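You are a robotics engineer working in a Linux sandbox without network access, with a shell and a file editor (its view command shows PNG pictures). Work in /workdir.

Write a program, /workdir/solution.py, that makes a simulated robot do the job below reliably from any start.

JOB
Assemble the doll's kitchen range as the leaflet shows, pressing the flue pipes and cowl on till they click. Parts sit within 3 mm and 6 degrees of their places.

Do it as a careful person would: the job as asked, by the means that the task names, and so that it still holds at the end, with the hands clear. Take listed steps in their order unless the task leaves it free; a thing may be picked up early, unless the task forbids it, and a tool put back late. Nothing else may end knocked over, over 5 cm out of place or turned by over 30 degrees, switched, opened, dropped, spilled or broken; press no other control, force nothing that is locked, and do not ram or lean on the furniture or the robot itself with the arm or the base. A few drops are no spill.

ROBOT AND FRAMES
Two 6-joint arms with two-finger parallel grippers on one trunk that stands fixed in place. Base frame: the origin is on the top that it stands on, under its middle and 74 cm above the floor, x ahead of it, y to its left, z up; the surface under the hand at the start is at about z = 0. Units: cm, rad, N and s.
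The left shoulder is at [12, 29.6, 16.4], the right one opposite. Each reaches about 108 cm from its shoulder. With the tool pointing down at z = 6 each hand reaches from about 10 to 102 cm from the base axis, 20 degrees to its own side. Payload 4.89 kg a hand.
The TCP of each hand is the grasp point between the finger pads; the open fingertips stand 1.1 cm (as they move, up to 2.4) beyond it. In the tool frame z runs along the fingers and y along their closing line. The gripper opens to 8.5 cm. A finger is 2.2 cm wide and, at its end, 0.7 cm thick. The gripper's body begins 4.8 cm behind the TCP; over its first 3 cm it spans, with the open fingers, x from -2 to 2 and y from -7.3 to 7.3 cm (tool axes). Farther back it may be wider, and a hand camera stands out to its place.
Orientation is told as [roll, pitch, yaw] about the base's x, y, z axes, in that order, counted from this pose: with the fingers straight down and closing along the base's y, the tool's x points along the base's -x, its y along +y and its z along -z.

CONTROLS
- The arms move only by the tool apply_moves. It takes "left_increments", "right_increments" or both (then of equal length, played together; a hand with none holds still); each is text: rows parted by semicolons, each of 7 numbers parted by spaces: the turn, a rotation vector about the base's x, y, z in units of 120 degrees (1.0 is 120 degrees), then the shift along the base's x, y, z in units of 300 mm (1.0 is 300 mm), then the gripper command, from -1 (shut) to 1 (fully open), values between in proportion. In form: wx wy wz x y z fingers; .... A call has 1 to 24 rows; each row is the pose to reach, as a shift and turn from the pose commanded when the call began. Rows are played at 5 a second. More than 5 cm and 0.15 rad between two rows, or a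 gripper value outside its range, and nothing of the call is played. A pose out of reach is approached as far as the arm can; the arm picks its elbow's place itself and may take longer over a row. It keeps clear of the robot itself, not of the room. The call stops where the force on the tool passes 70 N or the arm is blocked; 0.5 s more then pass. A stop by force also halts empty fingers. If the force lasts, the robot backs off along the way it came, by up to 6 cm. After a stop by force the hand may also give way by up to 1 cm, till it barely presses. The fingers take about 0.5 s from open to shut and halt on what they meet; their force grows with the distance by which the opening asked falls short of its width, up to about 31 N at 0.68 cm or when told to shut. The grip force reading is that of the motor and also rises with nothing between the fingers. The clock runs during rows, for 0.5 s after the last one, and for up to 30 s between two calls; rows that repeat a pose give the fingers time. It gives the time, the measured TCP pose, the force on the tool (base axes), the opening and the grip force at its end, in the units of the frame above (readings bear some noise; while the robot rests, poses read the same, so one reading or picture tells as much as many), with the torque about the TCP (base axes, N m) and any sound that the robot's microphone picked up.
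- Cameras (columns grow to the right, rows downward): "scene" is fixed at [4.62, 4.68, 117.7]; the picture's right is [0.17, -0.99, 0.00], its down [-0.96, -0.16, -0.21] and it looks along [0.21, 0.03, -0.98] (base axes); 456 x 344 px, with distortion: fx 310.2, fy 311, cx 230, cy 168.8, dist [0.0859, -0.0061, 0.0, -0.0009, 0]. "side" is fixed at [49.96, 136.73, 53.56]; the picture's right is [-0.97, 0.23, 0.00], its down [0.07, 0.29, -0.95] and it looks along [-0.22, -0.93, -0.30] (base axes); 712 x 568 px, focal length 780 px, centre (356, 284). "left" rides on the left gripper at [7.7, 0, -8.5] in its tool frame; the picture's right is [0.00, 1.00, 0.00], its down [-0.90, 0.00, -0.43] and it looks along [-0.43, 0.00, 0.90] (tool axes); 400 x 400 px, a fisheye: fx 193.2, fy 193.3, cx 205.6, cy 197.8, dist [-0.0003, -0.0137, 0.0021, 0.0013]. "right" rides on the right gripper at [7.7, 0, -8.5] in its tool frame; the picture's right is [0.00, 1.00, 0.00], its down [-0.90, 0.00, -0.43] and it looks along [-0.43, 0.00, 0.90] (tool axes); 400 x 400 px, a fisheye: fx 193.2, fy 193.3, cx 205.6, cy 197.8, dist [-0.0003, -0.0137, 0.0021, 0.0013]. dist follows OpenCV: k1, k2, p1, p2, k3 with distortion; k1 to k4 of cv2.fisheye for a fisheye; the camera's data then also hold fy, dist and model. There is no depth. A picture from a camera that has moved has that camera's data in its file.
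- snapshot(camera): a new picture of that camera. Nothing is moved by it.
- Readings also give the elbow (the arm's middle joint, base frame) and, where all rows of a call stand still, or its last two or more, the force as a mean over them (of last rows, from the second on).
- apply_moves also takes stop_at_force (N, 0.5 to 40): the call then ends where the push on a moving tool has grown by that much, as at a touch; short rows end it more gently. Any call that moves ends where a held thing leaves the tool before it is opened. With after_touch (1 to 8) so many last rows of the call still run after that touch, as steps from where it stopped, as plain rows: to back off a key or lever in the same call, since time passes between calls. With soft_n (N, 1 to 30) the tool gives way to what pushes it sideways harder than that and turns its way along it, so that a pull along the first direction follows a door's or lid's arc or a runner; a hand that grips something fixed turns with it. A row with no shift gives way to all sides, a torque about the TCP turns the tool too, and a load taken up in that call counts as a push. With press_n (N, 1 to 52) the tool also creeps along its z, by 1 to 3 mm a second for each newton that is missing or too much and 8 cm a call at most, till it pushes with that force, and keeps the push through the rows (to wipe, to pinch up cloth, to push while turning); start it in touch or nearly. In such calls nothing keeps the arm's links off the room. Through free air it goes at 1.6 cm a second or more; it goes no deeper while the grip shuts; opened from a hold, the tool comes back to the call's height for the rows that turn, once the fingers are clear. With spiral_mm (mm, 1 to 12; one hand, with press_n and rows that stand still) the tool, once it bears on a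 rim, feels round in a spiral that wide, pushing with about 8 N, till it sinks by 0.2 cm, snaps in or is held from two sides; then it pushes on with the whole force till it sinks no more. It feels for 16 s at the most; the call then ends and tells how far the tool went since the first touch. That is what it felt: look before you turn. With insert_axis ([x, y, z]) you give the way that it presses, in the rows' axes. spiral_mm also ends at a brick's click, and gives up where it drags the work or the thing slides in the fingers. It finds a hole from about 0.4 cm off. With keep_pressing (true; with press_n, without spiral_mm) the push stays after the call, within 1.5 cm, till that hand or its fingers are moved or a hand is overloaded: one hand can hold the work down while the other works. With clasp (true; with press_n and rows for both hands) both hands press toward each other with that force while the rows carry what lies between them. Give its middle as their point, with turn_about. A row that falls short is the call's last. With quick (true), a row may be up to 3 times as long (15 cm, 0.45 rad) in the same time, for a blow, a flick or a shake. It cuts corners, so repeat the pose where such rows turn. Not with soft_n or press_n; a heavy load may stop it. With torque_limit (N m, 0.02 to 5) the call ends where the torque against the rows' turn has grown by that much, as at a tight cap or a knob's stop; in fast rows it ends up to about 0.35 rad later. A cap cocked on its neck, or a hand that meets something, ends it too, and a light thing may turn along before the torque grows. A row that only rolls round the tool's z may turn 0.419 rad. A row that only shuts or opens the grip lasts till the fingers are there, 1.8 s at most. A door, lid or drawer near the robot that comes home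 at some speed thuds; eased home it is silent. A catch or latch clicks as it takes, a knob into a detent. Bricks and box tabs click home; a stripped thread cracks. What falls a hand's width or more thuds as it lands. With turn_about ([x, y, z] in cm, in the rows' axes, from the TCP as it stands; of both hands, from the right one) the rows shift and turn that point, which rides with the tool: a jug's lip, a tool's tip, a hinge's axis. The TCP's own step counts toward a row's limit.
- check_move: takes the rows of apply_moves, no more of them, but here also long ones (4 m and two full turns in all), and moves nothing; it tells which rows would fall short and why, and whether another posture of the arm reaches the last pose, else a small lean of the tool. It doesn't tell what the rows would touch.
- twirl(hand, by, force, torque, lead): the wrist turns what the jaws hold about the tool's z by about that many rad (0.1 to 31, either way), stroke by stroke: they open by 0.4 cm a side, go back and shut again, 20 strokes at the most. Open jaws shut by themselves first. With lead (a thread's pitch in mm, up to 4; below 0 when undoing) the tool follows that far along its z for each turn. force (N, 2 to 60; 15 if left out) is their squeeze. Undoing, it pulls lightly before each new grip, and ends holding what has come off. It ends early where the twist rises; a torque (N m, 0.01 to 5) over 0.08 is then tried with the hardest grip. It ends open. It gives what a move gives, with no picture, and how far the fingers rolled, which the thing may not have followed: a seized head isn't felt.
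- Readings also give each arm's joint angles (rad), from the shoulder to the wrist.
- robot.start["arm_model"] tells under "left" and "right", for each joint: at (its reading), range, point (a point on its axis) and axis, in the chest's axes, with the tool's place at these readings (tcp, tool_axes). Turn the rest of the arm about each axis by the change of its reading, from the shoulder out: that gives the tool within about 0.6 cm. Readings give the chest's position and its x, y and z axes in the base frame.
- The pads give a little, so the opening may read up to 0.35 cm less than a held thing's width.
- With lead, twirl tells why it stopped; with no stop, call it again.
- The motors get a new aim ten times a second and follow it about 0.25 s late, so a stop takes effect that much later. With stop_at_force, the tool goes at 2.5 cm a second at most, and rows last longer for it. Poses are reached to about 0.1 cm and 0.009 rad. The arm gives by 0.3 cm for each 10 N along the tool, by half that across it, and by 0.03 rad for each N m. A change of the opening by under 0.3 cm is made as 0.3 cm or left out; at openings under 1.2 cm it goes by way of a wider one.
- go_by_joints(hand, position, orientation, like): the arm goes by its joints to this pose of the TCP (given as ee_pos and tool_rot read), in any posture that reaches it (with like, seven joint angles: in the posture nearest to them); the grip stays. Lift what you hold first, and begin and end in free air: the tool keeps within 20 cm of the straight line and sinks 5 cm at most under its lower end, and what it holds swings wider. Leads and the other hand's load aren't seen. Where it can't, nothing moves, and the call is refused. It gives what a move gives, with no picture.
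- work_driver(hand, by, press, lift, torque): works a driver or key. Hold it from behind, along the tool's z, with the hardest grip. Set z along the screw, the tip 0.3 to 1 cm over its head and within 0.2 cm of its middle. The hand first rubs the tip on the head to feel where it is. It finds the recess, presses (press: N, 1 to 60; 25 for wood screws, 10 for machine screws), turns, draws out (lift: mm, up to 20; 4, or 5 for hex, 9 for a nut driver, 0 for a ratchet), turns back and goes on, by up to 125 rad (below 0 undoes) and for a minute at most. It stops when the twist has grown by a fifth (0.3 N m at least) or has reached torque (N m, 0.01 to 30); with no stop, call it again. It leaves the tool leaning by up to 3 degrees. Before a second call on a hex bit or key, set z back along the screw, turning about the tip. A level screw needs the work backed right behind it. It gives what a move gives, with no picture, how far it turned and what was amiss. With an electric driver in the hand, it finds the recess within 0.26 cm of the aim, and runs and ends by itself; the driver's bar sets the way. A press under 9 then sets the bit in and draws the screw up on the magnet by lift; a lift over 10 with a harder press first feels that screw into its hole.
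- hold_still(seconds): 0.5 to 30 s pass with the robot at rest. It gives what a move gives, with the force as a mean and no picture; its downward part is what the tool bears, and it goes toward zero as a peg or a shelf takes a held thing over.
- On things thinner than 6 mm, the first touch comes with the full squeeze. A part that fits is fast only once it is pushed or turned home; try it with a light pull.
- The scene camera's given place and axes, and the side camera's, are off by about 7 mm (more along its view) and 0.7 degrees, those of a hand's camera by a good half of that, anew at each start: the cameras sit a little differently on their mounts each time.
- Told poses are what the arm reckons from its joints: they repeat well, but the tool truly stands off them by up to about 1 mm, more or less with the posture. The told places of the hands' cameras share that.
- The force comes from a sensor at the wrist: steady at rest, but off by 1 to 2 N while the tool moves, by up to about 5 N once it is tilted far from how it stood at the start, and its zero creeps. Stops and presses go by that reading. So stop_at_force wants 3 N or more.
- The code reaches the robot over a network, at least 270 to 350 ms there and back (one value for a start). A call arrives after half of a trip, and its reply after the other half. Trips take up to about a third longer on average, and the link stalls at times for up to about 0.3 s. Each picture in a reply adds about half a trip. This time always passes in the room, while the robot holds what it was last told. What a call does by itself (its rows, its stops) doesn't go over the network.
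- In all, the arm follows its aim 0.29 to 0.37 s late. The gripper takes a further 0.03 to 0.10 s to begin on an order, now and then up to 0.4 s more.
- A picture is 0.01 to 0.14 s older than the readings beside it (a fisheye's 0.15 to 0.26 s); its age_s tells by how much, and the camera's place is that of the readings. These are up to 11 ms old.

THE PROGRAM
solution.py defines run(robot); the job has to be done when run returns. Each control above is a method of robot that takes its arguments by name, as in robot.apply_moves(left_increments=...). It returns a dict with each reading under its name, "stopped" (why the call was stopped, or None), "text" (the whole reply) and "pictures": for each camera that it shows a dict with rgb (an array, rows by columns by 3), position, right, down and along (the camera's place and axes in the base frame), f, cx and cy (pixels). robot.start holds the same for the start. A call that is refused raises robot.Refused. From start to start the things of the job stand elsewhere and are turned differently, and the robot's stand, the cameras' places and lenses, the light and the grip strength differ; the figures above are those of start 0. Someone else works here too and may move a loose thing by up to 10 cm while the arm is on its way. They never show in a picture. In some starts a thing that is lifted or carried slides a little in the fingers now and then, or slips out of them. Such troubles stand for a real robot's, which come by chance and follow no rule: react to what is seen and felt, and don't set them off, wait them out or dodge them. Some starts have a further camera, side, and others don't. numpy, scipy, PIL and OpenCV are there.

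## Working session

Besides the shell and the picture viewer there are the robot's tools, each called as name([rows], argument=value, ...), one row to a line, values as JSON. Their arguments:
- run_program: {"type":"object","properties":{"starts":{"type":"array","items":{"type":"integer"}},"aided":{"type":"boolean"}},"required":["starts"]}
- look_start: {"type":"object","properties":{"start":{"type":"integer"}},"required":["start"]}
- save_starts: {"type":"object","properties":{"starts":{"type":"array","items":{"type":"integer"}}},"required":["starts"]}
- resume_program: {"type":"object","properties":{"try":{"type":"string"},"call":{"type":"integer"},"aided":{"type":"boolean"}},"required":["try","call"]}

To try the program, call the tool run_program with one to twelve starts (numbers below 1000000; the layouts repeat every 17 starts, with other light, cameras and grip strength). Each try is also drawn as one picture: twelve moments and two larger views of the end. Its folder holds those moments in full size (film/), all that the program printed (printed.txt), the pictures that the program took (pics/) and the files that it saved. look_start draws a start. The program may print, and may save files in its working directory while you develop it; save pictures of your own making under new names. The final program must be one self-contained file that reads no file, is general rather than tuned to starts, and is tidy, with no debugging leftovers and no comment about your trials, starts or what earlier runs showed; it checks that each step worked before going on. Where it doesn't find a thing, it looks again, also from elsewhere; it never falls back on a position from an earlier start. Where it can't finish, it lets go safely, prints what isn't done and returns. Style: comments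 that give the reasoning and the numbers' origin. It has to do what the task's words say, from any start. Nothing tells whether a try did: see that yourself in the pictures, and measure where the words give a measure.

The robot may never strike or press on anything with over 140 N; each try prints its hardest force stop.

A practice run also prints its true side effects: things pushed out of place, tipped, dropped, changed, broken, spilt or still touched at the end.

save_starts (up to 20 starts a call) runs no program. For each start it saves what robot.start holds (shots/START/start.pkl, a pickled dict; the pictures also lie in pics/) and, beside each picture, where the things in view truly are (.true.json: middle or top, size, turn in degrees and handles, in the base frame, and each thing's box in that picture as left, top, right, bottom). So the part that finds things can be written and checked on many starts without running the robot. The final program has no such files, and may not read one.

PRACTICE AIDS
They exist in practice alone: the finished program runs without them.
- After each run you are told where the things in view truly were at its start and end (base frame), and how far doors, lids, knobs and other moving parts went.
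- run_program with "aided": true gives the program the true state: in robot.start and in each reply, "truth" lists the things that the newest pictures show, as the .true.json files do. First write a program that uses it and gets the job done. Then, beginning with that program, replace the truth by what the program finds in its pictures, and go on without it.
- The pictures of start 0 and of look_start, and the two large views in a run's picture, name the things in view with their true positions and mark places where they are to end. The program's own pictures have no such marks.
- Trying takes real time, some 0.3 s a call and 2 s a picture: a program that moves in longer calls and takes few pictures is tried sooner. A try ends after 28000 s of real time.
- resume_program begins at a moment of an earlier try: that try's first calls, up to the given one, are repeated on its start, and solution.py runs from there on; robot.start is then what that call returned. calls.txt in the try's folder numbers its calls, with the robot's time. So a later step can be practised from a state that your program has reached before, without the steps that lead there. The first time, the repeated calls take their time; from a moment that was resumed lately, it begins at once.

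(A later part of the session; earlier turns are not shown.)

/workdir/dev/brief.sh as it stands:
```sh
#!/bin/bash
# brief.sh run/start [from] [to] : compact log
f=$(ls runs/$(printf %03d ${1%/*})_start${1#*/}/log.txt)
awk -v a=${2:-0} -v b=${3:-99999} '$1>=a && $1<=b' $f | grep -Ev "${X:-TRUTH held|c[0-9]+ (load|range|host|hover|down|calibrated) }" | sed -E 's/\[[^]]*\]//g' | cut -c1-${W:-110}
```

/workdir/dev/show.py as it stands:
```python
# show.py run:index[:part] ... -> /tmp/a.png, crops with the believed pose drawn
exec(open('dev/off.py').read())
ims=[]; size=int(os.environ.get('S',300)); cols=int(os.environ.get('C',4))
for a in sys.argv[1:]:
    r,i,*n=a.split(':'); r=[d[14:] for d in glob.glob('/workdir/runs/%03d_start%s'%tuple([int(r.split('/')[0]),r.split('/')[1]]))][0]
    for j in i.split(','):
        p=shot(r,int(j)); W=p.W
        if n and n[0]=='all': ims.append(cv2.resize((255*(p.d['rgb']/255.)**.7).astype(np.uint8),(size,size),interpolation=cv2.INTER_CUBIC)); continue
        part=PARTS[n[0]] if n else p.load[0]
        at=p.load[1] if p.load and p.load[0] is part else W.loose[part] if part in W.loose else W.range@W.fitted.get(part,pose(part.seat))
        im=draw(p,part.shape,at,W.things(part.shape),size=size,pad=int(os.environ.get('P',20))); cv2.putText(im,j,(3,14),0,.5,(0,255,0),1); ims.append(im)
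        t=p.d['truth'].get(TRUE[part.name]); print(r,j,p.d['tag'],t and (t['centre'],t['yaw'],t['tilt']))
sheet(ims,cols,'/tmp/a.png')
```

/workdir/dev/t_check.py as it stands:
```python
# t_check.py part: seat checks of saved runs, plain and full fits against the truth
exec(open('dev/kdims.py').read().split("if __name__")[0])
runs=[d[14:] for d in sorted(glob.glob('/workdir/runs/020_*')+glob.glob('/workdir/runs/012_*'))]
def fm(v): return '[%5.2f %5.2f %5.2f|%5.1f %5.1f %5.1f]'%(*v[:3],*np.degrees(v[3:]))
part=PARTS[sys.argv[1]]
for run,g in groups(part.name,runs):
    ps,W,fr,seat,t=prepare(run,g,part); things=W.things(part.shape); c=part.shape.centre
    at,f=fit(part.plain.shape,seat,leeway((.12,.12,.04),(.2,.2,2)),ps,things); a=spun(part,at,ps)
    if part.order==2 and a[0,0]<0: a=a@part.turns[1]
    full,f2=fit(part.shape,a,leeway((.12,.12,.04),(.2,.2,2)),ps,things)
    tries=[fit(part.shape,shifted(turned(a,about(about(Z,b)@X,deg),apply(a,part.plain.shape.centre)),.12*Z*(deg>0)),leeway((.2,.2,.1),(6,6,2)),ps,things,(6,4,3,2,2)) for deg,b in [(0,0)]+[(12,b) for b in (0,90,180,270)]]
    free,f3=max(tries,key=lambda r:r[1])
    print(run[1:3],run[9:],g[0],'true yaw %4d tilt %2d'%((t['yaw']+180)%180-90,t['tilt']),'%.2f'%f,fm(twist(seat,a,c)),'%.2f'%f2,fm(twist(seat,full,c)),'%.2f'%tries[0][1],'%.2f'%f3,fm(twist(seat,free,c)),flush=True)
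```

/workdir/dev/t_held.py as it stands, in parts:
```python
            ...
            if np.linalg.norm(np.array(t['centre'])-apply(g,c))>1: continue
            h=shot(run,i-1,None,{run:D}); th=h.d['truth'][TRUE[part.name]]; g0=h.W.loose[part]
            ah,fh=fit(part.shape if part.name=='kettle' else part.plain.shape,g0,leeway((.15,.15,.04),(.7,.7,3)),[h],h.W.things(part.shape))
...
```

```bash
cd /workdir; sed -i "s/h=shot(run,i-1,None,{run:D})/h=shot(run,max(j for j in range(i) if D[j]['tag'].startswith('take')),None,{run:D})/" dev/t_held.py; (./py dev/t_held.py kettle > /tmp/k.txt 2>&1 &  ./py dev/t_held.py pot > /tmp/p.txt 2>&1; wait); cut -c1-200 /tmp/k.txt; echo; cut -c1-200 /tmp/p.txt
```

```text
12 52 257 closing  -29 inspect   1.5 hover   0.4 spun   1.4 | held   0.9 spun -69.1 full   1.3 0.04 0.06 [0.061 0.076 0.063] [0.068 0.084 0.07 ] 2
12 62 268 closing  -30 inspect   0.2 hover   0.1 spun   0.1 | held   0.3 spun  11.3 full   0.3 0.10 0.24 [ 0.001 -0.034  0.065] [-0.013 -0.056  0.1  ] 2
12 62 279 closing  179 inspect   1.1 hover  -0.4 spun  -0.4 | held   1.0 spun  -3.0 full   0.1 0.79 0.80 [-0.023  0.014  0.138] [-0.021  0.031  0.125] 0
12 66 253 closing    0 inspect   0.1 hover  -0.3 spun  -1.3 | held   0.4 spun  -0.6 full  -0.1 0.80 0.78 [ 0.04  -0.026  0.082] [ 0.041 -0.047  0.058] 0
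12 67 201 closing  -29 inspect   1.0 hover   0.1 spun   1.1 | held   1.0 spun  -0.1 full  -0.9 0.79 0.79 [0.022 0.014 0.153] [0.021 0.011 0.148] 1
20 51 131 closing    0 inspect  -0.7 hover  -1.3 spun  -2.3 | held  -0.5 spun  -1.5 full  -0.3 0.84 0.79 [ 0.061 -0.008  0.112] [ 0.057 -0.023  0.095] 2
20 52 127 closing    0 inspect  -1.3 hover  -0.7 spun  -0.7 | held  -1.1 spun  -1.1 full  -2.0 0.81 0.83 [0.031 0.045 0.159] [0.036 0.018 0.131] 1
20 54 133 closing    0 inspect   0.8 hover  -0.0 spun  -0.0 | held   1.0 spun   1.0 full  -0.2 0.87 0.87 [-0.001  0.06   0.035] [-0.002  0.039  0.008] 1
20 54 153 closing    0 inspect  -0.5 hover  -0.1 spun  -0.1 | held  -1.4 spun   1.6 full   1.1 0.89 0.74 [-0.038  0.011  0.071] [-0.036  0.007  0.059] 1
20 58 190 closing    0 inspect   1.0 hover  -0.5 spun  -1.5 | held   1.1 spun   0.1 full   0.1 0.76 0.76 [-0.034  0.044  0.163] [-0.034  0.019  0.141] 1
20 59 143 closing  -29 inspect  -0.2 hover  -0.1 spun  -0.1 | held   0.1 spun   0.0 full  -0.2 0.87 0.84 [-0.007 -0.017  0.066] [-0.014 -0.029  0.052] 1
20 61 155 closing    0 inspect   0.2 hover   0.3 spun   0.3 | held  -0.2 spun  -0.2 full  -0.2 0.81 0.76 [ 0.043 -0.049  0.041] [ 0.04  -0.065  0.025] 0
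20 61 173 closing    0 inspect   0.1 hover   0.9 spun   1.9 | held  -0.4 spun  -0.4 full  -0.2 0.81 0.79 [-0.003  0.014  0.079] [-0.005 -0.002  0.062] 1
20 61 184 closing  -29 inspect   1.5 hover   1.2 spun   2.2 | held  -2.6 spun -81.6 full  -0.2 0.07 0.15 [ 0.04  -0.022 -0.288] [ 0.039 -0.019 -0.293] 2
20 61 206 closing    0 inspect   4.4 hover   4.8 spun   5.8 | held   5.5 spun   5.5 full   4.1 0.49 0.55 [ 0.019 -0.339 -0.156] [ 0.018 -0.388 -0.208] 48
20 61 215 closing    0 inspect   6.0 hover   2.5 spun   0.5 | held   0.4 spun  -1.6 full  -0.7 0.67 0.70 [-0.002  0.137  0.138] [-0.002  0.128  0.113] 6
20 64 149 closing    0 inspect   0.1 hover  -0.1 spun  -1.1 | held   6.2 spun  -1.8 full  -1.1 0.88 0.84 [-0.048  0.064  0.058] [-0.039  0.046  0.047] 1
20 64 159 closing    0 inspect   0.6 hover   0.0 spun   1.0 | held   0.1 spun   0.1 full  -0.1 0.80 0.79 [ 0.001  0.046 -0.045] [ 0.     0.034 -0.06 ] 2
20 67 156 closing    0 inspect  -1.4 hover   0.5 spun   1.5 | held  -1.1 spun   0.9 full  -0.2 0.75 0.76 [0.047 0.011 0.055] [ 0.042 -0.01   0.038] 1
20 67 166 closing    0 inspect  -0.1 hover   0.4 spun   1.4 | held  -1.3 spun  -1.3 full   0.3 0.74 0.73 [-0.017 -0.174 -0.131] [-0.016 -0.183 -0.153] 2
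20 67 187 closing  -29 inspect  -0.0 hover  -0.0 spun  -4.0 | held  -1.1 spun   9.9 full  -3.1 0.04 0.15 [-0.053 -0.036 -0.25 ] [-0.06  -0.043 -0.234] 5
20 67 276 closing    0 inspect   0.1 hover  -0.4 spun  -0.4 | held   0.4 spun   0.4 full  -1.1 0.86 0.76 [-0.014  0.104  0.153] [-0.01   0.081  0.135] 2
20 67 294 closing  -29 inspect   0.1 hover   0.1 spun  -1.9 | held   0.6 spun  -0.4 full   0.1 0.84 0.84 [0.092 0.107 0.148] [0.088 0.1   0.148] 1
20 67 307 closing  180 inspect 146.7 hover 145.4 spun 145.4 | held 146.6 spun  17.6 full 144.0 0.79 0.60 [-0.352 -0.222  0.305] [-0.351 -0.198  0.301] 48
20 70 156 closing    0 inspect  -0.9 hover  -0.1 spun   0.9 | held  -7.2 spun   0.8 full  -0.0 0.69 0.65 [0.07  0.03  0.153] [0.065 0.009 0.126] 1
20 70 166 closing    0 inspect  -0.8 hover   0.3 spun   1.3 | held  -1.2 spun  -1.2 full  -0.6 0.78 0.75 [ 0.005 -0.157 -0.131] [ 0.003 -0.177 -0.164] 2
20 70 187 closing  -29 inspect  -0.4 hover   0.1 spun -51.0 | held  -0.8 spun  12.2 full   1.9 0.07 0.18 [-0.025 -0.056 -0.097] [-0.026 -0.06  -0.081] 3
20 74 166 closing    0 inspect  -0.0 hover  -0.5 spun  -0.5 | held   0.1 spun  -0.9 full   0.2 0.80 0.72 [ 0.006 -0.069  0.06 ] [ 0.006 -0.078  0.058] 1
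20 77 149 closing    0 inspect  -0.4 hover   0.5 spun  -0.5 | held  -0.1 spun   0.9 full   0.9 0.67 0.71 [-0.013  0.121  0.195] [-0.014  0.093  0.164] 2
20 77 160 closing    0 inspect   0.6 hover  -0.0 spun  -0.0 | held   0.1 spun   0.1 full   1.2 0.69 0.67 [-0.017 -0.098 -0.096] [-0.018 -0.121 -0.132] 2

12 54 149 closing   90 inspect -11.4 hover -15.0 spun -12.3 | held   1.4 spun  63.4 full  -0.7 0.28 0.27 [-0.1    0.028  0.138] [-0.099  0.033  0.138] 1
12 66 217 closing   90 inspect   0.5 hover   0.6 spun   2.6 | held   0.6 spun  48.6 full   0.5 0.64 0.65 [-0.06  -0.045 -0.042] [-0.06  -0.045 -0.04 ] 0
20 51 102 closing   90 inspect  -1.0 hover  -0.9 spun   0.1 | held  -1.1 spun -51.1 full  -2.6 0.26 0.26 [ 0.119 -0.03   0.138] [ 0.123 -0.026  0.139] 0
20 51 115 closing  -90 inspect  -2.2 hover  -2.2 spun  -2.2 | held  -1.7 spun -49.7 full  -4.6 0.59 0.59 [-0.054  0.015 -0.051] [-0.052  0.014 -0.054] 0
20 52 111 closing   90 inspect   0.1 hover   1.0 spun  -0.0 | held   1.7 spun -49.3 full   2.6 0.23 0.23 [0.126 0.012 0.118] [0.131 0.011 0.114] 2
20 54 117 closing   90 inspect  -0.4 hover  -0.4 spun   3.6 | held  -0.3 spun  43.7 full  -4.1 0.26 0.26 [0.152 0.004 0.156] [0.152 0.002 0.155] 0
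20 58 143 closing  -59 inspect   7.1 hover   7.4 spun -36.6 | held   7.2 spun -10.9 full   4.3 0.58 0.62 [-0.077 -0.031  0.093] [-0.056 -0.016  0.062] 1
20 58 153 closing   90 inspect  -0.7 hover  -0.7 spun  82.3 | held  -0.9 spun -60.9 full  -1.7 0.07 0.07 [-0.035 -0.056  0.204] [-0.042 -0.056  0.209] 2
20 58 174 closing   59 inspect   0.3 hover   0.6 spun  25.6 | held   1.7 spun  18.9 full   4.2 0.53 0.51 [-0.214  0.119  0.243] [-0.24   0.133  0.256] 2
20 59 127 closing   90 inspect  -0.2 hover  -0.1 spun  -0.1 | held   0.9 spun  46.9 full   0.6 0.73 0.75 [ 0.026 -0.024  0.112] [ 0.026 -0.024  0.115] 0
20 61 139 closing  -59 inspect   1.0 hover   1.7 spun   0.7 | held  -0.9 spun -21.9 full  -4.2 0.63 0.65 [ 0.04  -0.029 -0.013] [ 0.041 -0.029 -0.019] 2
20 64 114 closing   90 inspect  -2.1 hover  -2.0 spun  -1.0 | held  -2.8 spun -80.8 full  -5.0 0.29 0.30 [ 0.007 -0.008  0.11 ] [ 0.006 -0.008  0.11 ] 2
20 64 133 closing  -90 inspect  -2.8 hover  -2.8 spun  -0.8 | held  -1.9 spun  48.1 full   0.1 0.23 0.24 [0.142 0.065 0.141] [0.153 0.062 0.141] 1
20 67 110 closing   90 inspect  -1.1 hover  -3.2 spun   2.1 | held  -7.5 spun  38.5 full  -5.8 0.41 0.41 [ 0.003 -0.016  0.012] [ 0.012 -0.016  0.015] 2
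20 67 123 closing   90 inspect   0.9 hover   0.9 spun   2.9 | held   0.7 spun -76.3 full  -1.2 0.08 0.10 [-0.081  0.012  0.2  ] [-0.097  0.011  0.199] 1
20 70 140 closing   90 inspect  -0.8 hover  -0.8 spun   0.2 | held  -0.9 spun -86.9 full   1.3 0.24 0.24 [0.053 0.005 0.125] [0.052 0.005 0.123] 0
20 74 129 closing   90 inspect  -4.9 hover  -4.7 spun  -1.7 | held  -5.1 spun  53.9 full  -4.6 0.09 0.09 [-0.016  0.008  0.103] [0.016 0.011 0.094] 0
20 74 150 closing  -90 inspect  -0.3 hover  -0.3 spun  -8.3 | held   0.3 spun -51.7 full  -7.0 0.42 0.44 [-0.01  -0.044  0.166] [-0.015 -0.043  0.168] 1
20 77 130 closing   90 inspect   0.5 hover   0.5 spun  -0.5 | held  -0.1 spun -47.1 full   1.8 0.17 0.18 [ 0.11  -0.041  0.091] [ 0.11  -0.042  0.088] 0
```

View /tmp/pot.png

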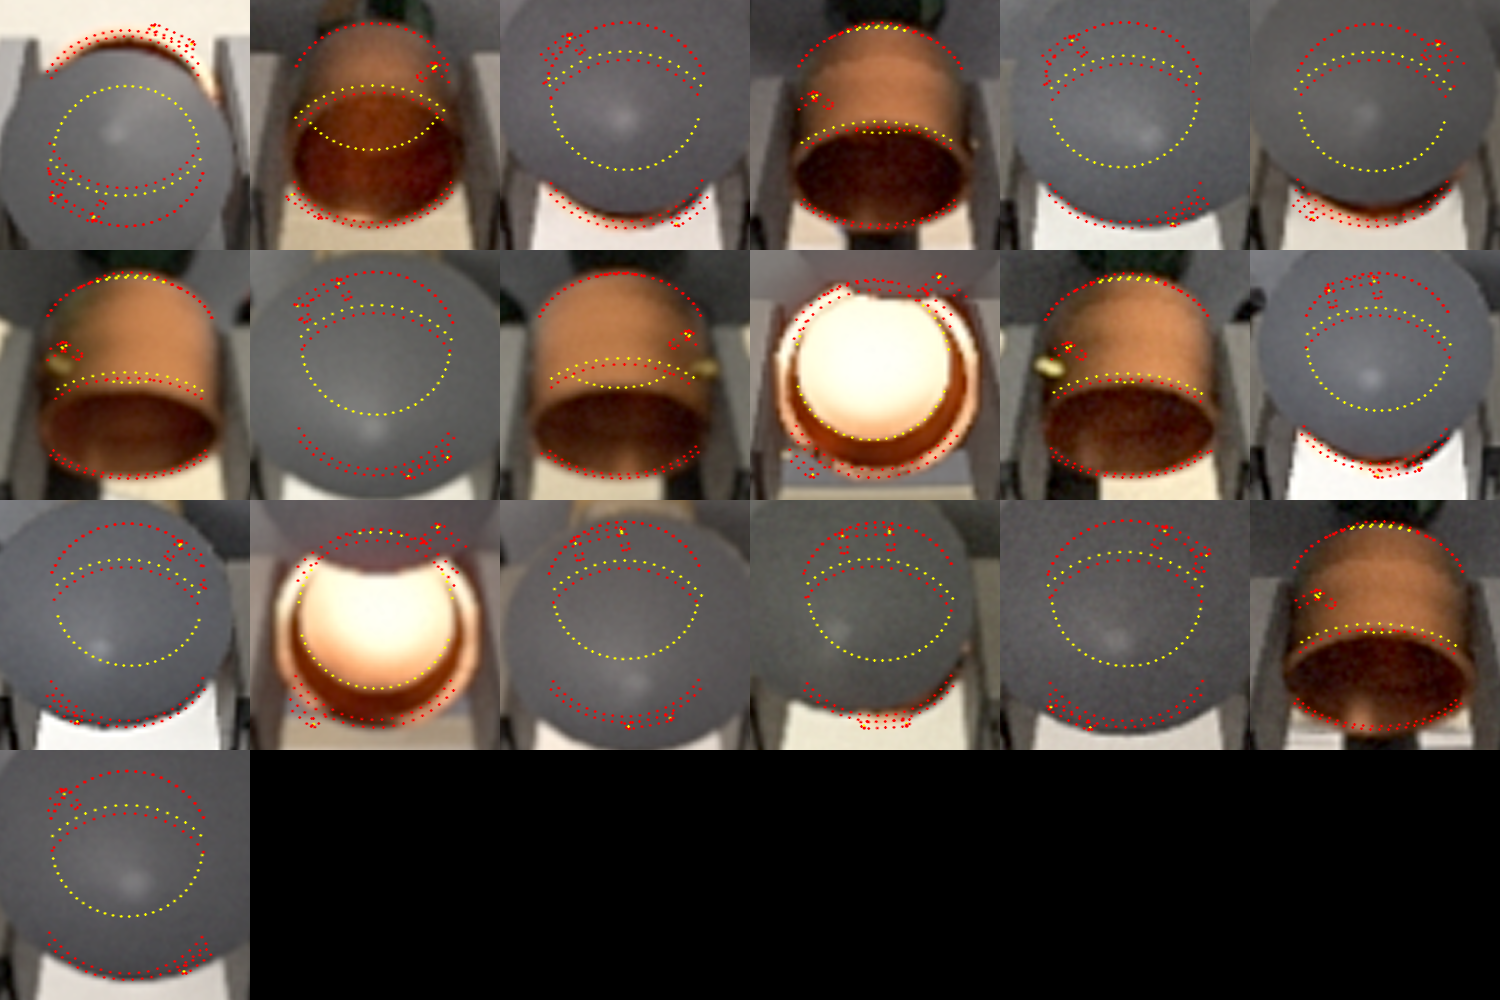

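View /tmp/kettle.png

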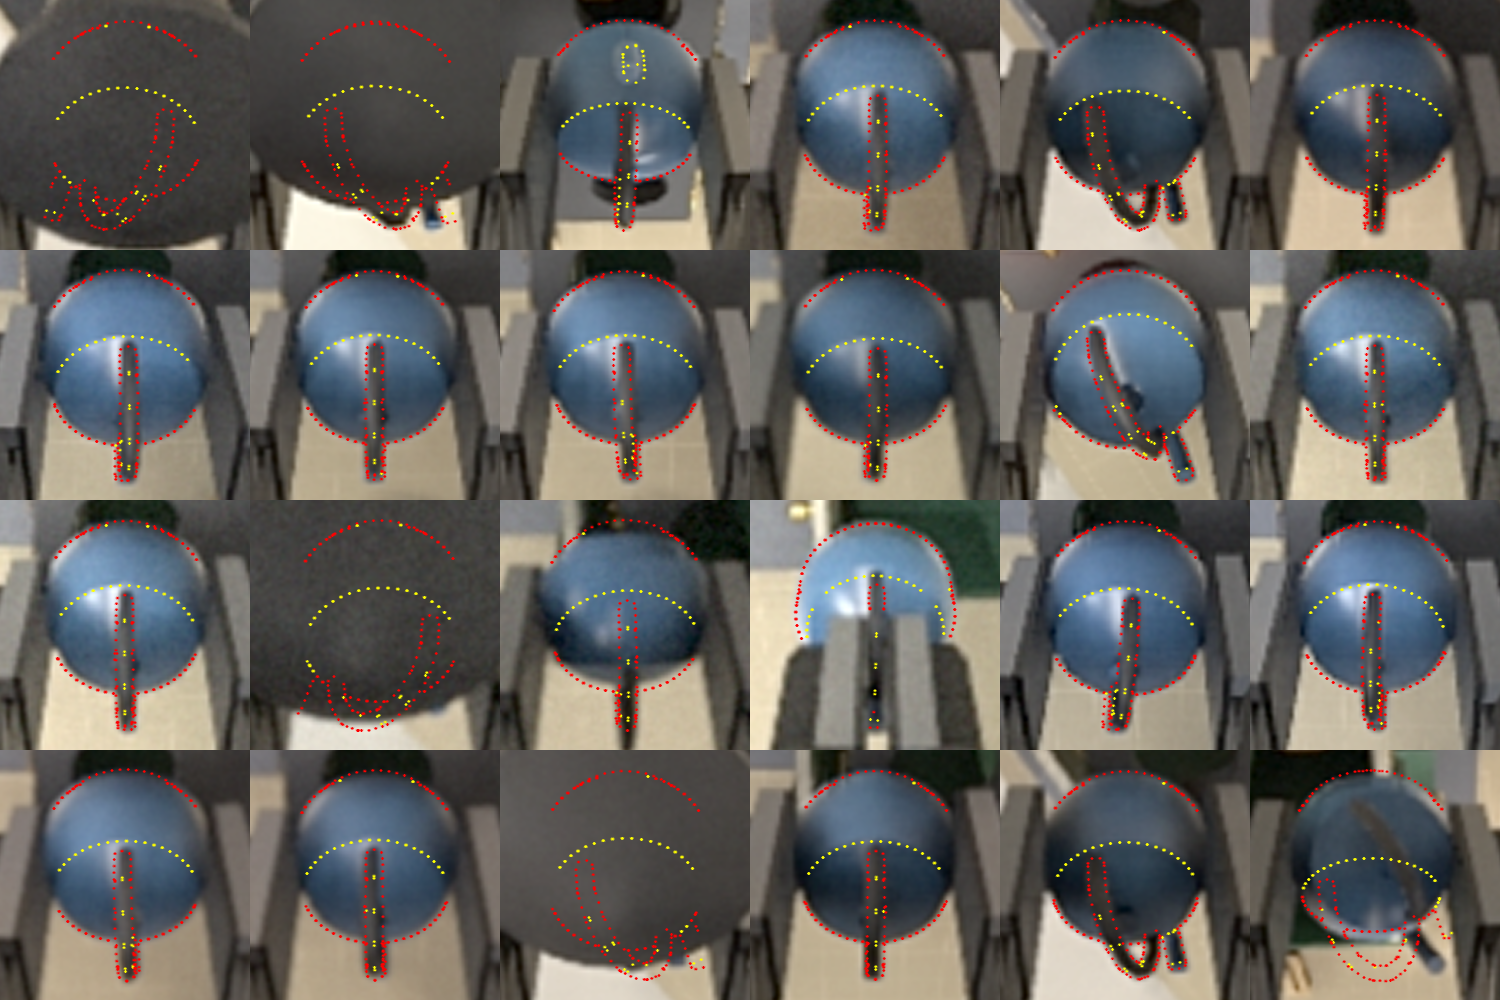

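```bash
cd /workdir; (./py dev/t_check.py lid > /tmp/k.txt &  ./py dev/t_check.py cover > /tmp/p.txt; wait); cut -c1-32,77-82,120-200 /tmp/k.txt; echo;  cut -c1-32,77-82,120-200 /tmp/p.txt
```

```text
20 51 161 true yaw   29 tilt 20 .62 [-.65 0.66 [-0.23 -0.03  0.19|  1.9  -5.1   0.2]
20 52 139 true yaw  -72 tilt  0 .81 [-.81 0.81 [-0.04  0.02  0.00| -0.0  -0.8   0.0]
20 54 186 true yaw   14 tilt  0 .79 [-.79 0.79 [-0.08  0.01  0.07| -0.0  -0.8   0.0]
20 58 202 true yaw  -82 tilt  0 .73 [-.73 0.73 [-0.23  0.06  0.14| -0.0   0.1   0.0]
20 59 153 true yaw   45 tilt  0 .81 [-.81 0.83 [-0.04 -0.03  0.06| -0.0  -0.3   0.0]
20 61 270 true yaw  -53 tilt 75 .30 [-.34 0.39 [-0.12  0.22  0.30|  3.7  23.9   0.5]
20 64 169 true yaw  -62 tilt  0 .81 [-.80 0.80 [-0.02 -0.04  0.05|  0.7  -0.3   0.0]
20 67 363 true yaw  -75 tilt 1010.36 [0.34 0.37 [-0.39 -0.15  0.35|  7.8  -0.8   0.6]
20 70 205 true yaw  -43 tilt  0 .75 [-.76 0.76 [-0.17  0.04  0.10|  0.4  -0.5   0.0]
20 74 176 true yaw   52 tilt  0 .79 [-.79 0.79 [-0.08  0.03  0.06|  0.1  -1.3  -0.0]
20 77 173 true yaw  -44 tilt  0 .79 [-.79 0.79 [-0.10 -0.02  0.06|  0.5  -0.9  -0.0]

12 67 170 true yaw   56 tilt 40 .28 [ .36 0.45 [-0.05 -0.11  0.46|-25.8   7.5   0.6]
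20 51 125 true yaw   65 tilt  0 .88 [ .89 0.89 [ 0.06  0.15  0.02|  0.1  -0.3  -0.0]
20 52 121 true yaw    2 tilt  0 .88 [-.89 0.89 [-0.05 -0.01  0.07| -0.2   0.5  -0.0]
20 54 127 true yaw  -26 tilt  0 .90 [ .91 0.91 [ 0.01 -0.08  0.07| -0.3   0.3  -0.0]
20 58 184 true yaw  -46 tilt  0 .84 [ .86 0.86 [ 0.06 -0.06  0.18| -0.7  -0.2   0.0]
20 59 137 true yaw   26 tilt  0 .89 [ .90 0.90 [ 0.02  0.01  0.05| -0.1   0.2  -0.0]
20 61 149 true yaw   51 tilt  0 .87 [-.88 0.88 [-0.07 -0.03  0.12| -0.3   0.0  -0.0]
20 64 143 true yaw   -7 tilt  0 .90 [-.90 0.90 [-0.02  0.07  0.03| -0.1   0.1   0.0]
20 67 150 true yaw   71 tilt  0 .82 [-.83 0.83 [ 0.00 -0.10  0.11| -0.3   0.2   0.0]
20 70 150 true yaw   30 tilt  0 .88 [ .88 0.88 [ 0.03 -0.11  0.11| -0.4   0.1   0.0]
20 74 160 true yaw  -38 tilt  0 .87 [-.87 0.87 [-0.08  0.01  0.07| -0.2  -0.1  -0.0]
20 77 143 true yaw   68 tilt  0 .88 [-.89 0.89 [-0.13  0.04  0.09| -0.0  -0.3   0.0]
```

```bash
cd /workdir; awk '/DONE kettle/{f=1} f' runs/020_start51/log.txt | grep -v "range\|host" | cut -c1-150 | tail -32; S=330 ./py dev/show.py 20/51:161,162:lid 20/52:137,138:lid
```

```text
1918 p150 c983 probe (0.16 0.16 0.00) True 1.43 [0.14 -0.14 0.61|-0.5 -0.7 -0.2] [0.15 -0.17 1.43|-0.2 -0.9 -0.3] (-1.30 -2.10 3.80) 1.00
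1920 p151 c985    TRUTH held (-0.20 -0.01 -0.06) tool (0.16 -0.02 0.13) tilt 25 1
1920 p151 c985 load 0.55 [0.04 -0.00 0.01|-0.0 -0.4 0.0]
1933 p152 c989 side 1 0.63 [0.03 -0.01 -0.02|0.1 -0.0 -0.0] 0.75 [-0.13 0.00 0.00|0.2 14.0 -0.1] SLID
1943 p152 c994 probe (0.00 0.00 0.00) True 0.44 [-0.01 -0.00 -0.02|0.0 -0.1 -0.0] [-0.03 -0.02 0.44|0.1 0.0 0.0] (-2.10 -0.90 1.40) 1.00
1945 p153 c996    TRUTH held (0.07 0.03 -0.11) tool (-0.09 0.03 0.10) tilt 9 0
1945 p153 c996 load 0.37 [-0.03 -0.00 -0.01|0.0 0.6 -0.0]
1953 p153 c1001 probe (-0.16 0.00 0.00) True 0.66 [0.03 0.03 0.01|0.1 0.2 0.3] [-0.02 -0.01 0.66|0.1 0.3 0.3] (-1.70 -1.10 2.00) 1.00
1955 p154 c1003    TRUTH held (0.04 -0.02 -0.11) tool (-0.05 -0.03 0.10) tilt 9 0
1955 p154 c1003 load 0.38 [-0.03 -0.00 -0.00|-0.0 0.6 0.0]
1963 p154 c1008 probe (0.16 0.00 0.00) True 0.43 [0.02 0.01 -0.07|-0.0 0.0 0.2] [-0.00 -0.02 0.43|-0.0 0.0 0.2] (-1.70 -0.60 2.00) 1.00
1965 p155 c1010    TRUTH held (0.04 0.02 -0.08) tool (-0.05 0.02 0.08) tilt 8 0
1965 p155 c1010 load 0.40 [-0.02 -0.00 0.00|-0.0 -0.8 0.0]
1973 p155 c1015 probe (0.00 -0.16 0.00) True 0.81 [0.00 -0.01 0.06|0.2 -0.4 0.1] [0.00 -0.00 0.81|0.2 -0.3 0.1] (-1.80 0.00 2.30) 1.00
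1974 p155 c1016 trouble the lid did not go in
2002 p155 c1028 set down True [0.03 -0.02 0.42|-0.0 -0.0 0.2] (-1.30 0.10 2.30)
2016 p156 c1039 inspect lid 0.66 (0.10 0.34)
2016 p156 c1039 move lid left True (0 0 1.62) 0.60 0.31 0.00
2020 p157 c1042 hover 0.91 0.70 [0.01 0.03 -0.01|0.2 0.9 0.0]
2033 p157 c1048 down False [0.01 -0.00 -0.02|-0.3 -0.1 0.2] (-1.10 0.00 1.50)
2035 p157 c1049 shut 1.00 0.98 (-1.20 0.00 1.60)
2043 p158 c1054    TRUTH held (0.08 0.01 0.11) tool (0.08 -0.02 -0.11) tilt 1 0
2043 p158 c1054 load 0.23 [-0.00 0.00 0.01|0.0 -0.4 0.0]
2061 p159 c1060 side 1 0.47 [0.05 0.01 0.00|0.1 0.4 -0.0] 0.64 [-0.14 0.02 0.08|0.5 31.2 -0.1] SLID
2073 p159 c1065 probe (0.00 0.00 0.00) True 0.23 [-0.03 -0.01 -0.01|0.0 -0.1 0.2] [-0.04 -0.01 0.23|0.0 -0.1 0.2] (-3.00 1.00 3.10) 1.00
2075 p160 c1067    TRUTH held (0.23 0.01 0.16) tool (0.28 -0.01 -0.02) tilt 32 0
2075 p160 c1067 load 0.68 [0.10 0.00 -0.02|-0.0 -4.7 -0.0]
2083 p160 c1072 probe (-0.16 0.00 0.00) True 0.19 [0.05 -0.03 -0.05|-0.3 0.2 -0.3] [0.03 -0.02 0.19|-0.2 0.2 -0.3] (-2.30 1.40 2.20) 1.00
2106 p162 c1086    TRUTH seat (0.11 0.00 0.25) yaw -61.00 tilt 20
2106 p162 c1086 check lid 0.61 [-0.16 -0.06 0.03|0.1 0.0 -0.0] 0.48 [-0.28 -0.15 0.80|7.2 -11.4 0.0]
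2106 p162 c1086 DONE lid 364.10
2118 p162 c1089 end; cpu 211.89
020_start51 161 look<check<settle_in<fit_part ([24.8, 7.0, 12.8], -61.0, 20)
020_start51 162 look<check<settle_in<fit_part ([24.8, 7.0, 12.8], -61.0, 20)
020_start52 137 measure_load<ease_in<insert<fit_part ([24.5, 2.0, 14.9], -161.0, 1)
020_start52 138 side_view<has_slid<ease_in<insert ([24.5, 2.0, 14.9], -161.0, 1)
```

```bash
cd /workdir; S=330 ./py dev/show.py 20/51:161,162,158:lid 20/58:202,203:lid 20/70:205,206:lid 20/52:137:lid
```

```text
020_start51 161 look<check<settle_in<fit_part ([24.8, 7.0, 12.8], -61.0, 20)
020_start51 162 look<check<settle_in<fit_part ([24.8, 7.0, 12.8], -61.0, 20)
020_start51 158 measure_load<ease_in<insert<fit_part ([24.8, 7.1, 14.9], -60.0, 1)
020_start58 202 look<check<settle_in<fit_part ([24.4, -3.0, 12.5], -172.0, 0)
020_start58 203 look<check<settle_in<fit_part ([24.4, -3.0, 12.5], -172.0, 0)
020_start70 205 look<check<settle_in<fit_part ([24.4, 7.0, 12.5], 47.0, 0)
020_start70 206 look<check<settle_in<fit_part ([24.4, 7.0, 12.5], 47.0, 0)
020_start52 137 measure_load<ease_in<insert<fit_part ([24.5, 2.0, 14.9], -161.0, 1)
```

View /tmp/a.png

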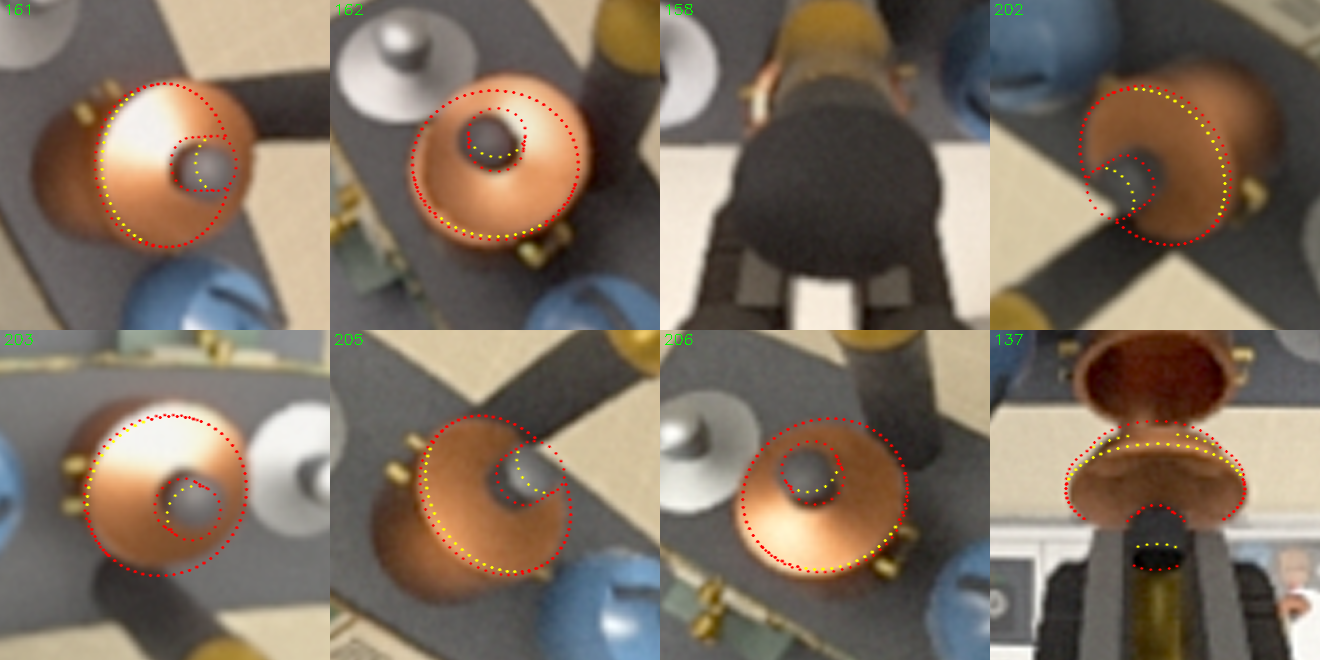

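```bash
cd /workdir; W=130 dev/brief.sh 20/80 0 1100 | head -70; S=330 ./py dev/show.py 20/80:$(grep -m1 "check grate" runs/020_start80/log.txt | awk '{print substr($2,2)-1","substr($2,2)}'):grate 20/61:68,69,70,71,72,73:"ash pan"
```

```text
 116 p23 c80 found ()
 150 p24 c83 inspect grate 0.64 (0.04 0.97)
 150 p24 c83 move grate right False (-1.95 0 1.00) 1.00 14.52 15.00
 176 p25 c95 shut 0.27 0.30 (0.70 0.30 0.80)
 196 p26 c105 set down True  (-1.00 -0.50 -0.40)
 208 p27 c114 inspect grate 0.72 (0.07 1.15)
 208 p27 c114 move grate right True (-1.95 0 1.00) 0.30 0.90 0.00
 227 p28 c126 shut 0.27 0.30 (-0.10 -0.20 0.40)
 234 p28 c130 STOP stopped in row 15 (right hand): the held thing left the tool; the commanded pose is now the measured one
 234 p28 c130 trouble stopped in row 15 (right hand): the held thing left the tool; the commanded pose is now the measured one
 265 p28 c142 rub False 1.01 0.37
 277 p30 c152    TRUTH seat (1.81 0.16 1.45) yaw 172.00 tilt 90
 277 p30 c152 check grate 0.21  0.22 
 288 p30 c157 STOP stopped in row 2 (right hand): the force on the tool passed its limit at 74 N (the readings are from after the 
 288 p30 c157 trouble stopped in row 2 (right hand): the force on the tool passed its limit at 74 N (the readings are from after t
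 295 p30 c163 STOP stopped in row 2 (right hand): the force on the tool passed its limit at 81 N (the readings are from after the 
 295 p30 c163 trouble stopped in row 2 (right hand): the force on the tool passed its limit at 81 N (the readings are from after t
 303 p30 c169 STOP stopped in row 2 (right hand): the force on the tool passed its limit at 83 N (the readings are from after the 
 303 p30 c169 trouble stopped in row 2 (right hand): the force on the tool passed its limit at 83 N (the readings are from after t
 310 p30 c175 STOP stopped in row 2 (right hand): the force on the tool passed its limit at 82 N (the readings are from after the 
 310 p30 c175 trouble stopped in row 2 (right hand): the force on the tool passed its limit at 82 N (the readings are from after t
 317 p30 c181 STOP stopped in row 2 (right hand): the force on the tool passed its limit at 82 N (the readings are from after the 
 317 p30 c181 trouble stopped in row 2 (right hand): the force on the tool passed its limit at 82 N (the readings are from after t
 325 p30 c187 STOP stopped in row 2 (right hand): the force on the tool passed its limit at 81 N (the readings are from after the 
 325 p30 c187 trouble stopped in row 2 (right hand): the force on the tool passed its limit at 81 N (the readings are from after t
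 332 p30 c193 STOP stopped in row 2 (right hand): the force on the tool passed its limit at 81 N (the readings are from after the 
 332 p30 c193 trouble stopped in row 2 (right hand): the force on the tool passed its limit at 81 N (the readings are from after t
 340 p30 c199 STOP stopped in row 2 (right hand): the force on the tool passed its limit at 82 N (the readings are from after the 
 340 p30 c199 trouble stopped in row 2 (right hand): the force on the tool passed its limit at 82 N (the readings are from after t
 347 p30 c205 STOP stopped in row 2 (right hand): the force on the tool passed its limit at 80 N (the readings are from after the 
 347 p30 c205 trouble stopped in row 2 (right hand): the force on the tool passed its limit at 80 N (the readings are from after t
 375 p30 c218 rub True 0.59 0.15
 383 p31 c225    TRUTH seat (1.81 0.38 1.45) yaw 173.00 tilt 90
 386 p32 c228    TRUTH seat (1.81 0.38 1.45) yaw 173.00 tilt 90
 386 p32 c228 check grate 0.23  0.21 
 397 p32 c233 STOP stopped in row 2 (right hand): the force on the tool passed its limit at 80 N (the readings are from after the 
 397 p32 c233 trouble stopped in row 2 (right hand): the force on the tool passed its limit at 80 N (the readings are from after t
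 404 p32 c239 STOP stopped in row 2 (right hand): the force on the tool passed its limit at 84 N (the readings are from after the 
 404 p32 c239 trouble stopped in row 2 (right hand): the force on the tool passed its limit at 84 N (the readings are from after t
 412 p32 c245 STOP stopped in row 2 (right hand): the force on the tool passed its limit at 83 N (the readings are from after the 
 412 p32 c245 trouble stopped in row 2 (right hand): the force on the tool passed its limit at 83 N (the readings are from after t
 419 p32 c251 STOP stopped in row 2 (right hand): the force on the tool passed its limit at 80 N (the readings are from after the 
 419 p32 c251 trouble stopped in row 2 (right hand): the force on the tool passed its limit at 80 N (the readings are from after t
 427 p32 c257 STOP stopped in row 2 (right hand): the force on the tool passed its limit at 82 N (the readings are from after the 
 427 p32 c257 trouble stopped in row 2 (right hand): the force on the tool passed its limit at 82 N (the readings are from after t
 427 p32 c257 FAILED grate Trouble('stopped in row 2 (right hand): the force on the tool passed its limit at 82 N (the readings ar
 435 p33 c263 inspect loaf tin 0.65 (0.07 7.63)
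 435 p33 c263 move loaf tin right True (0 0 1.15) 0.30 5.65 20.00
 456 p34 c275 shut 2.32 2.30 (-0.50 0.00 0.70)
 486 p36 c286 side 1 0.60  0.64  
 501 p36 c292 probe (0.00 0.00 0.00) True 0.09   (-1.10 -0.80 -0.90) 2.32
 519 p38 c304    TRUTH seat (-0.01 -0.01 0.16) yaw -92.00 tilt 0
 519 p38 c304 check loaf tin 0.72  0.74 
 519 p38 c304 DONE loaf tin 92.00
 526 p39 c309 inspect coal 0.69 (0.42 17.56)
 530 p40 c312 inspect coal 0.66 (0.27 17.16)
 534 p41 c315 inspect coal 0.68 (0.05 0.08)
 534 p41 c315 move coal right True (0 0 0.80) 1.00 0.43 25.00
 555 p42 c327 shut 3.16 3.17 (-0.50 -0.20 -0.10)
 583 p44 c338 side 1 0.54  0.72  SLID
 593 p44 c343 probe (0.00 0.00 0.00) True 2.35   (-1.60 -0.80 -1.70) 3.16
 604 p45 c350 probe (-0.26 0.00 0.00) True 2.15   (-1.50 -0.80 -2.00) 3.16
 629 p47 c358 side 1 0.69  0.72  
 639 p47 c363 probe (0.26 0.00 0.00) True 2.53   (-2.10 -0.50 -0.80) 3.16
 650 p48 c370 probe (0.00 -0.26 0.00) True 2.34   (-1.90 -0.70 -1.40) 3.16
 660 p49 c377 probe (0.00 0.26 0.00) True 2.40   (-1.90 -0.80 -1.40) 3.16
 685 p51 c385 side 1 0.70  0.70  
 695 p51 c390 probe (-0.26 -0.26 0.00) True 2.12   (-1.60 -0.70 -2.10) 3.16
 706 p52 c397 probe (-0.26 0.26 0.00) True 2.21   (-2.20 -0.90 -1.00) 3.16
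 717 p53 c404 probe (0.26 -0.26 0.00) True 2.56   (-1.60 -1.10 -1.20) 3.16
020_start80 29 look<check<settle_in<fit_part ([27.2, 0.9, 7.6], 172.0, 90)
020_start80 30 look<check<settle_in<fit_part ([27.2, 0.9, 7.6], 172.0, 90)
020_start61 68 look<inspect<find<fit_part ([42.6, 17.8, 1.6], -82.0, 175)
020_start61 69 look<find<fit_part<_quick ([42.6, 17.8, 1.6], -82.0, 175)
020_start61 70 look<find<fit_part<_quick ([42.6, 17.8, 1.6], -82.0, 175)
020_start61 71 look<inspect<find<fit_part ([42.6, 17.8, 1.6], -82.0, 175)
020_start61 72 take<fit_part<_quick<run ([42.6, 17.8, 1.6], -82.0, 175)
020_start61 73 look<inspect<find<fit_part ([43.3, 17.9, 1.6], -80.0, 175)
```

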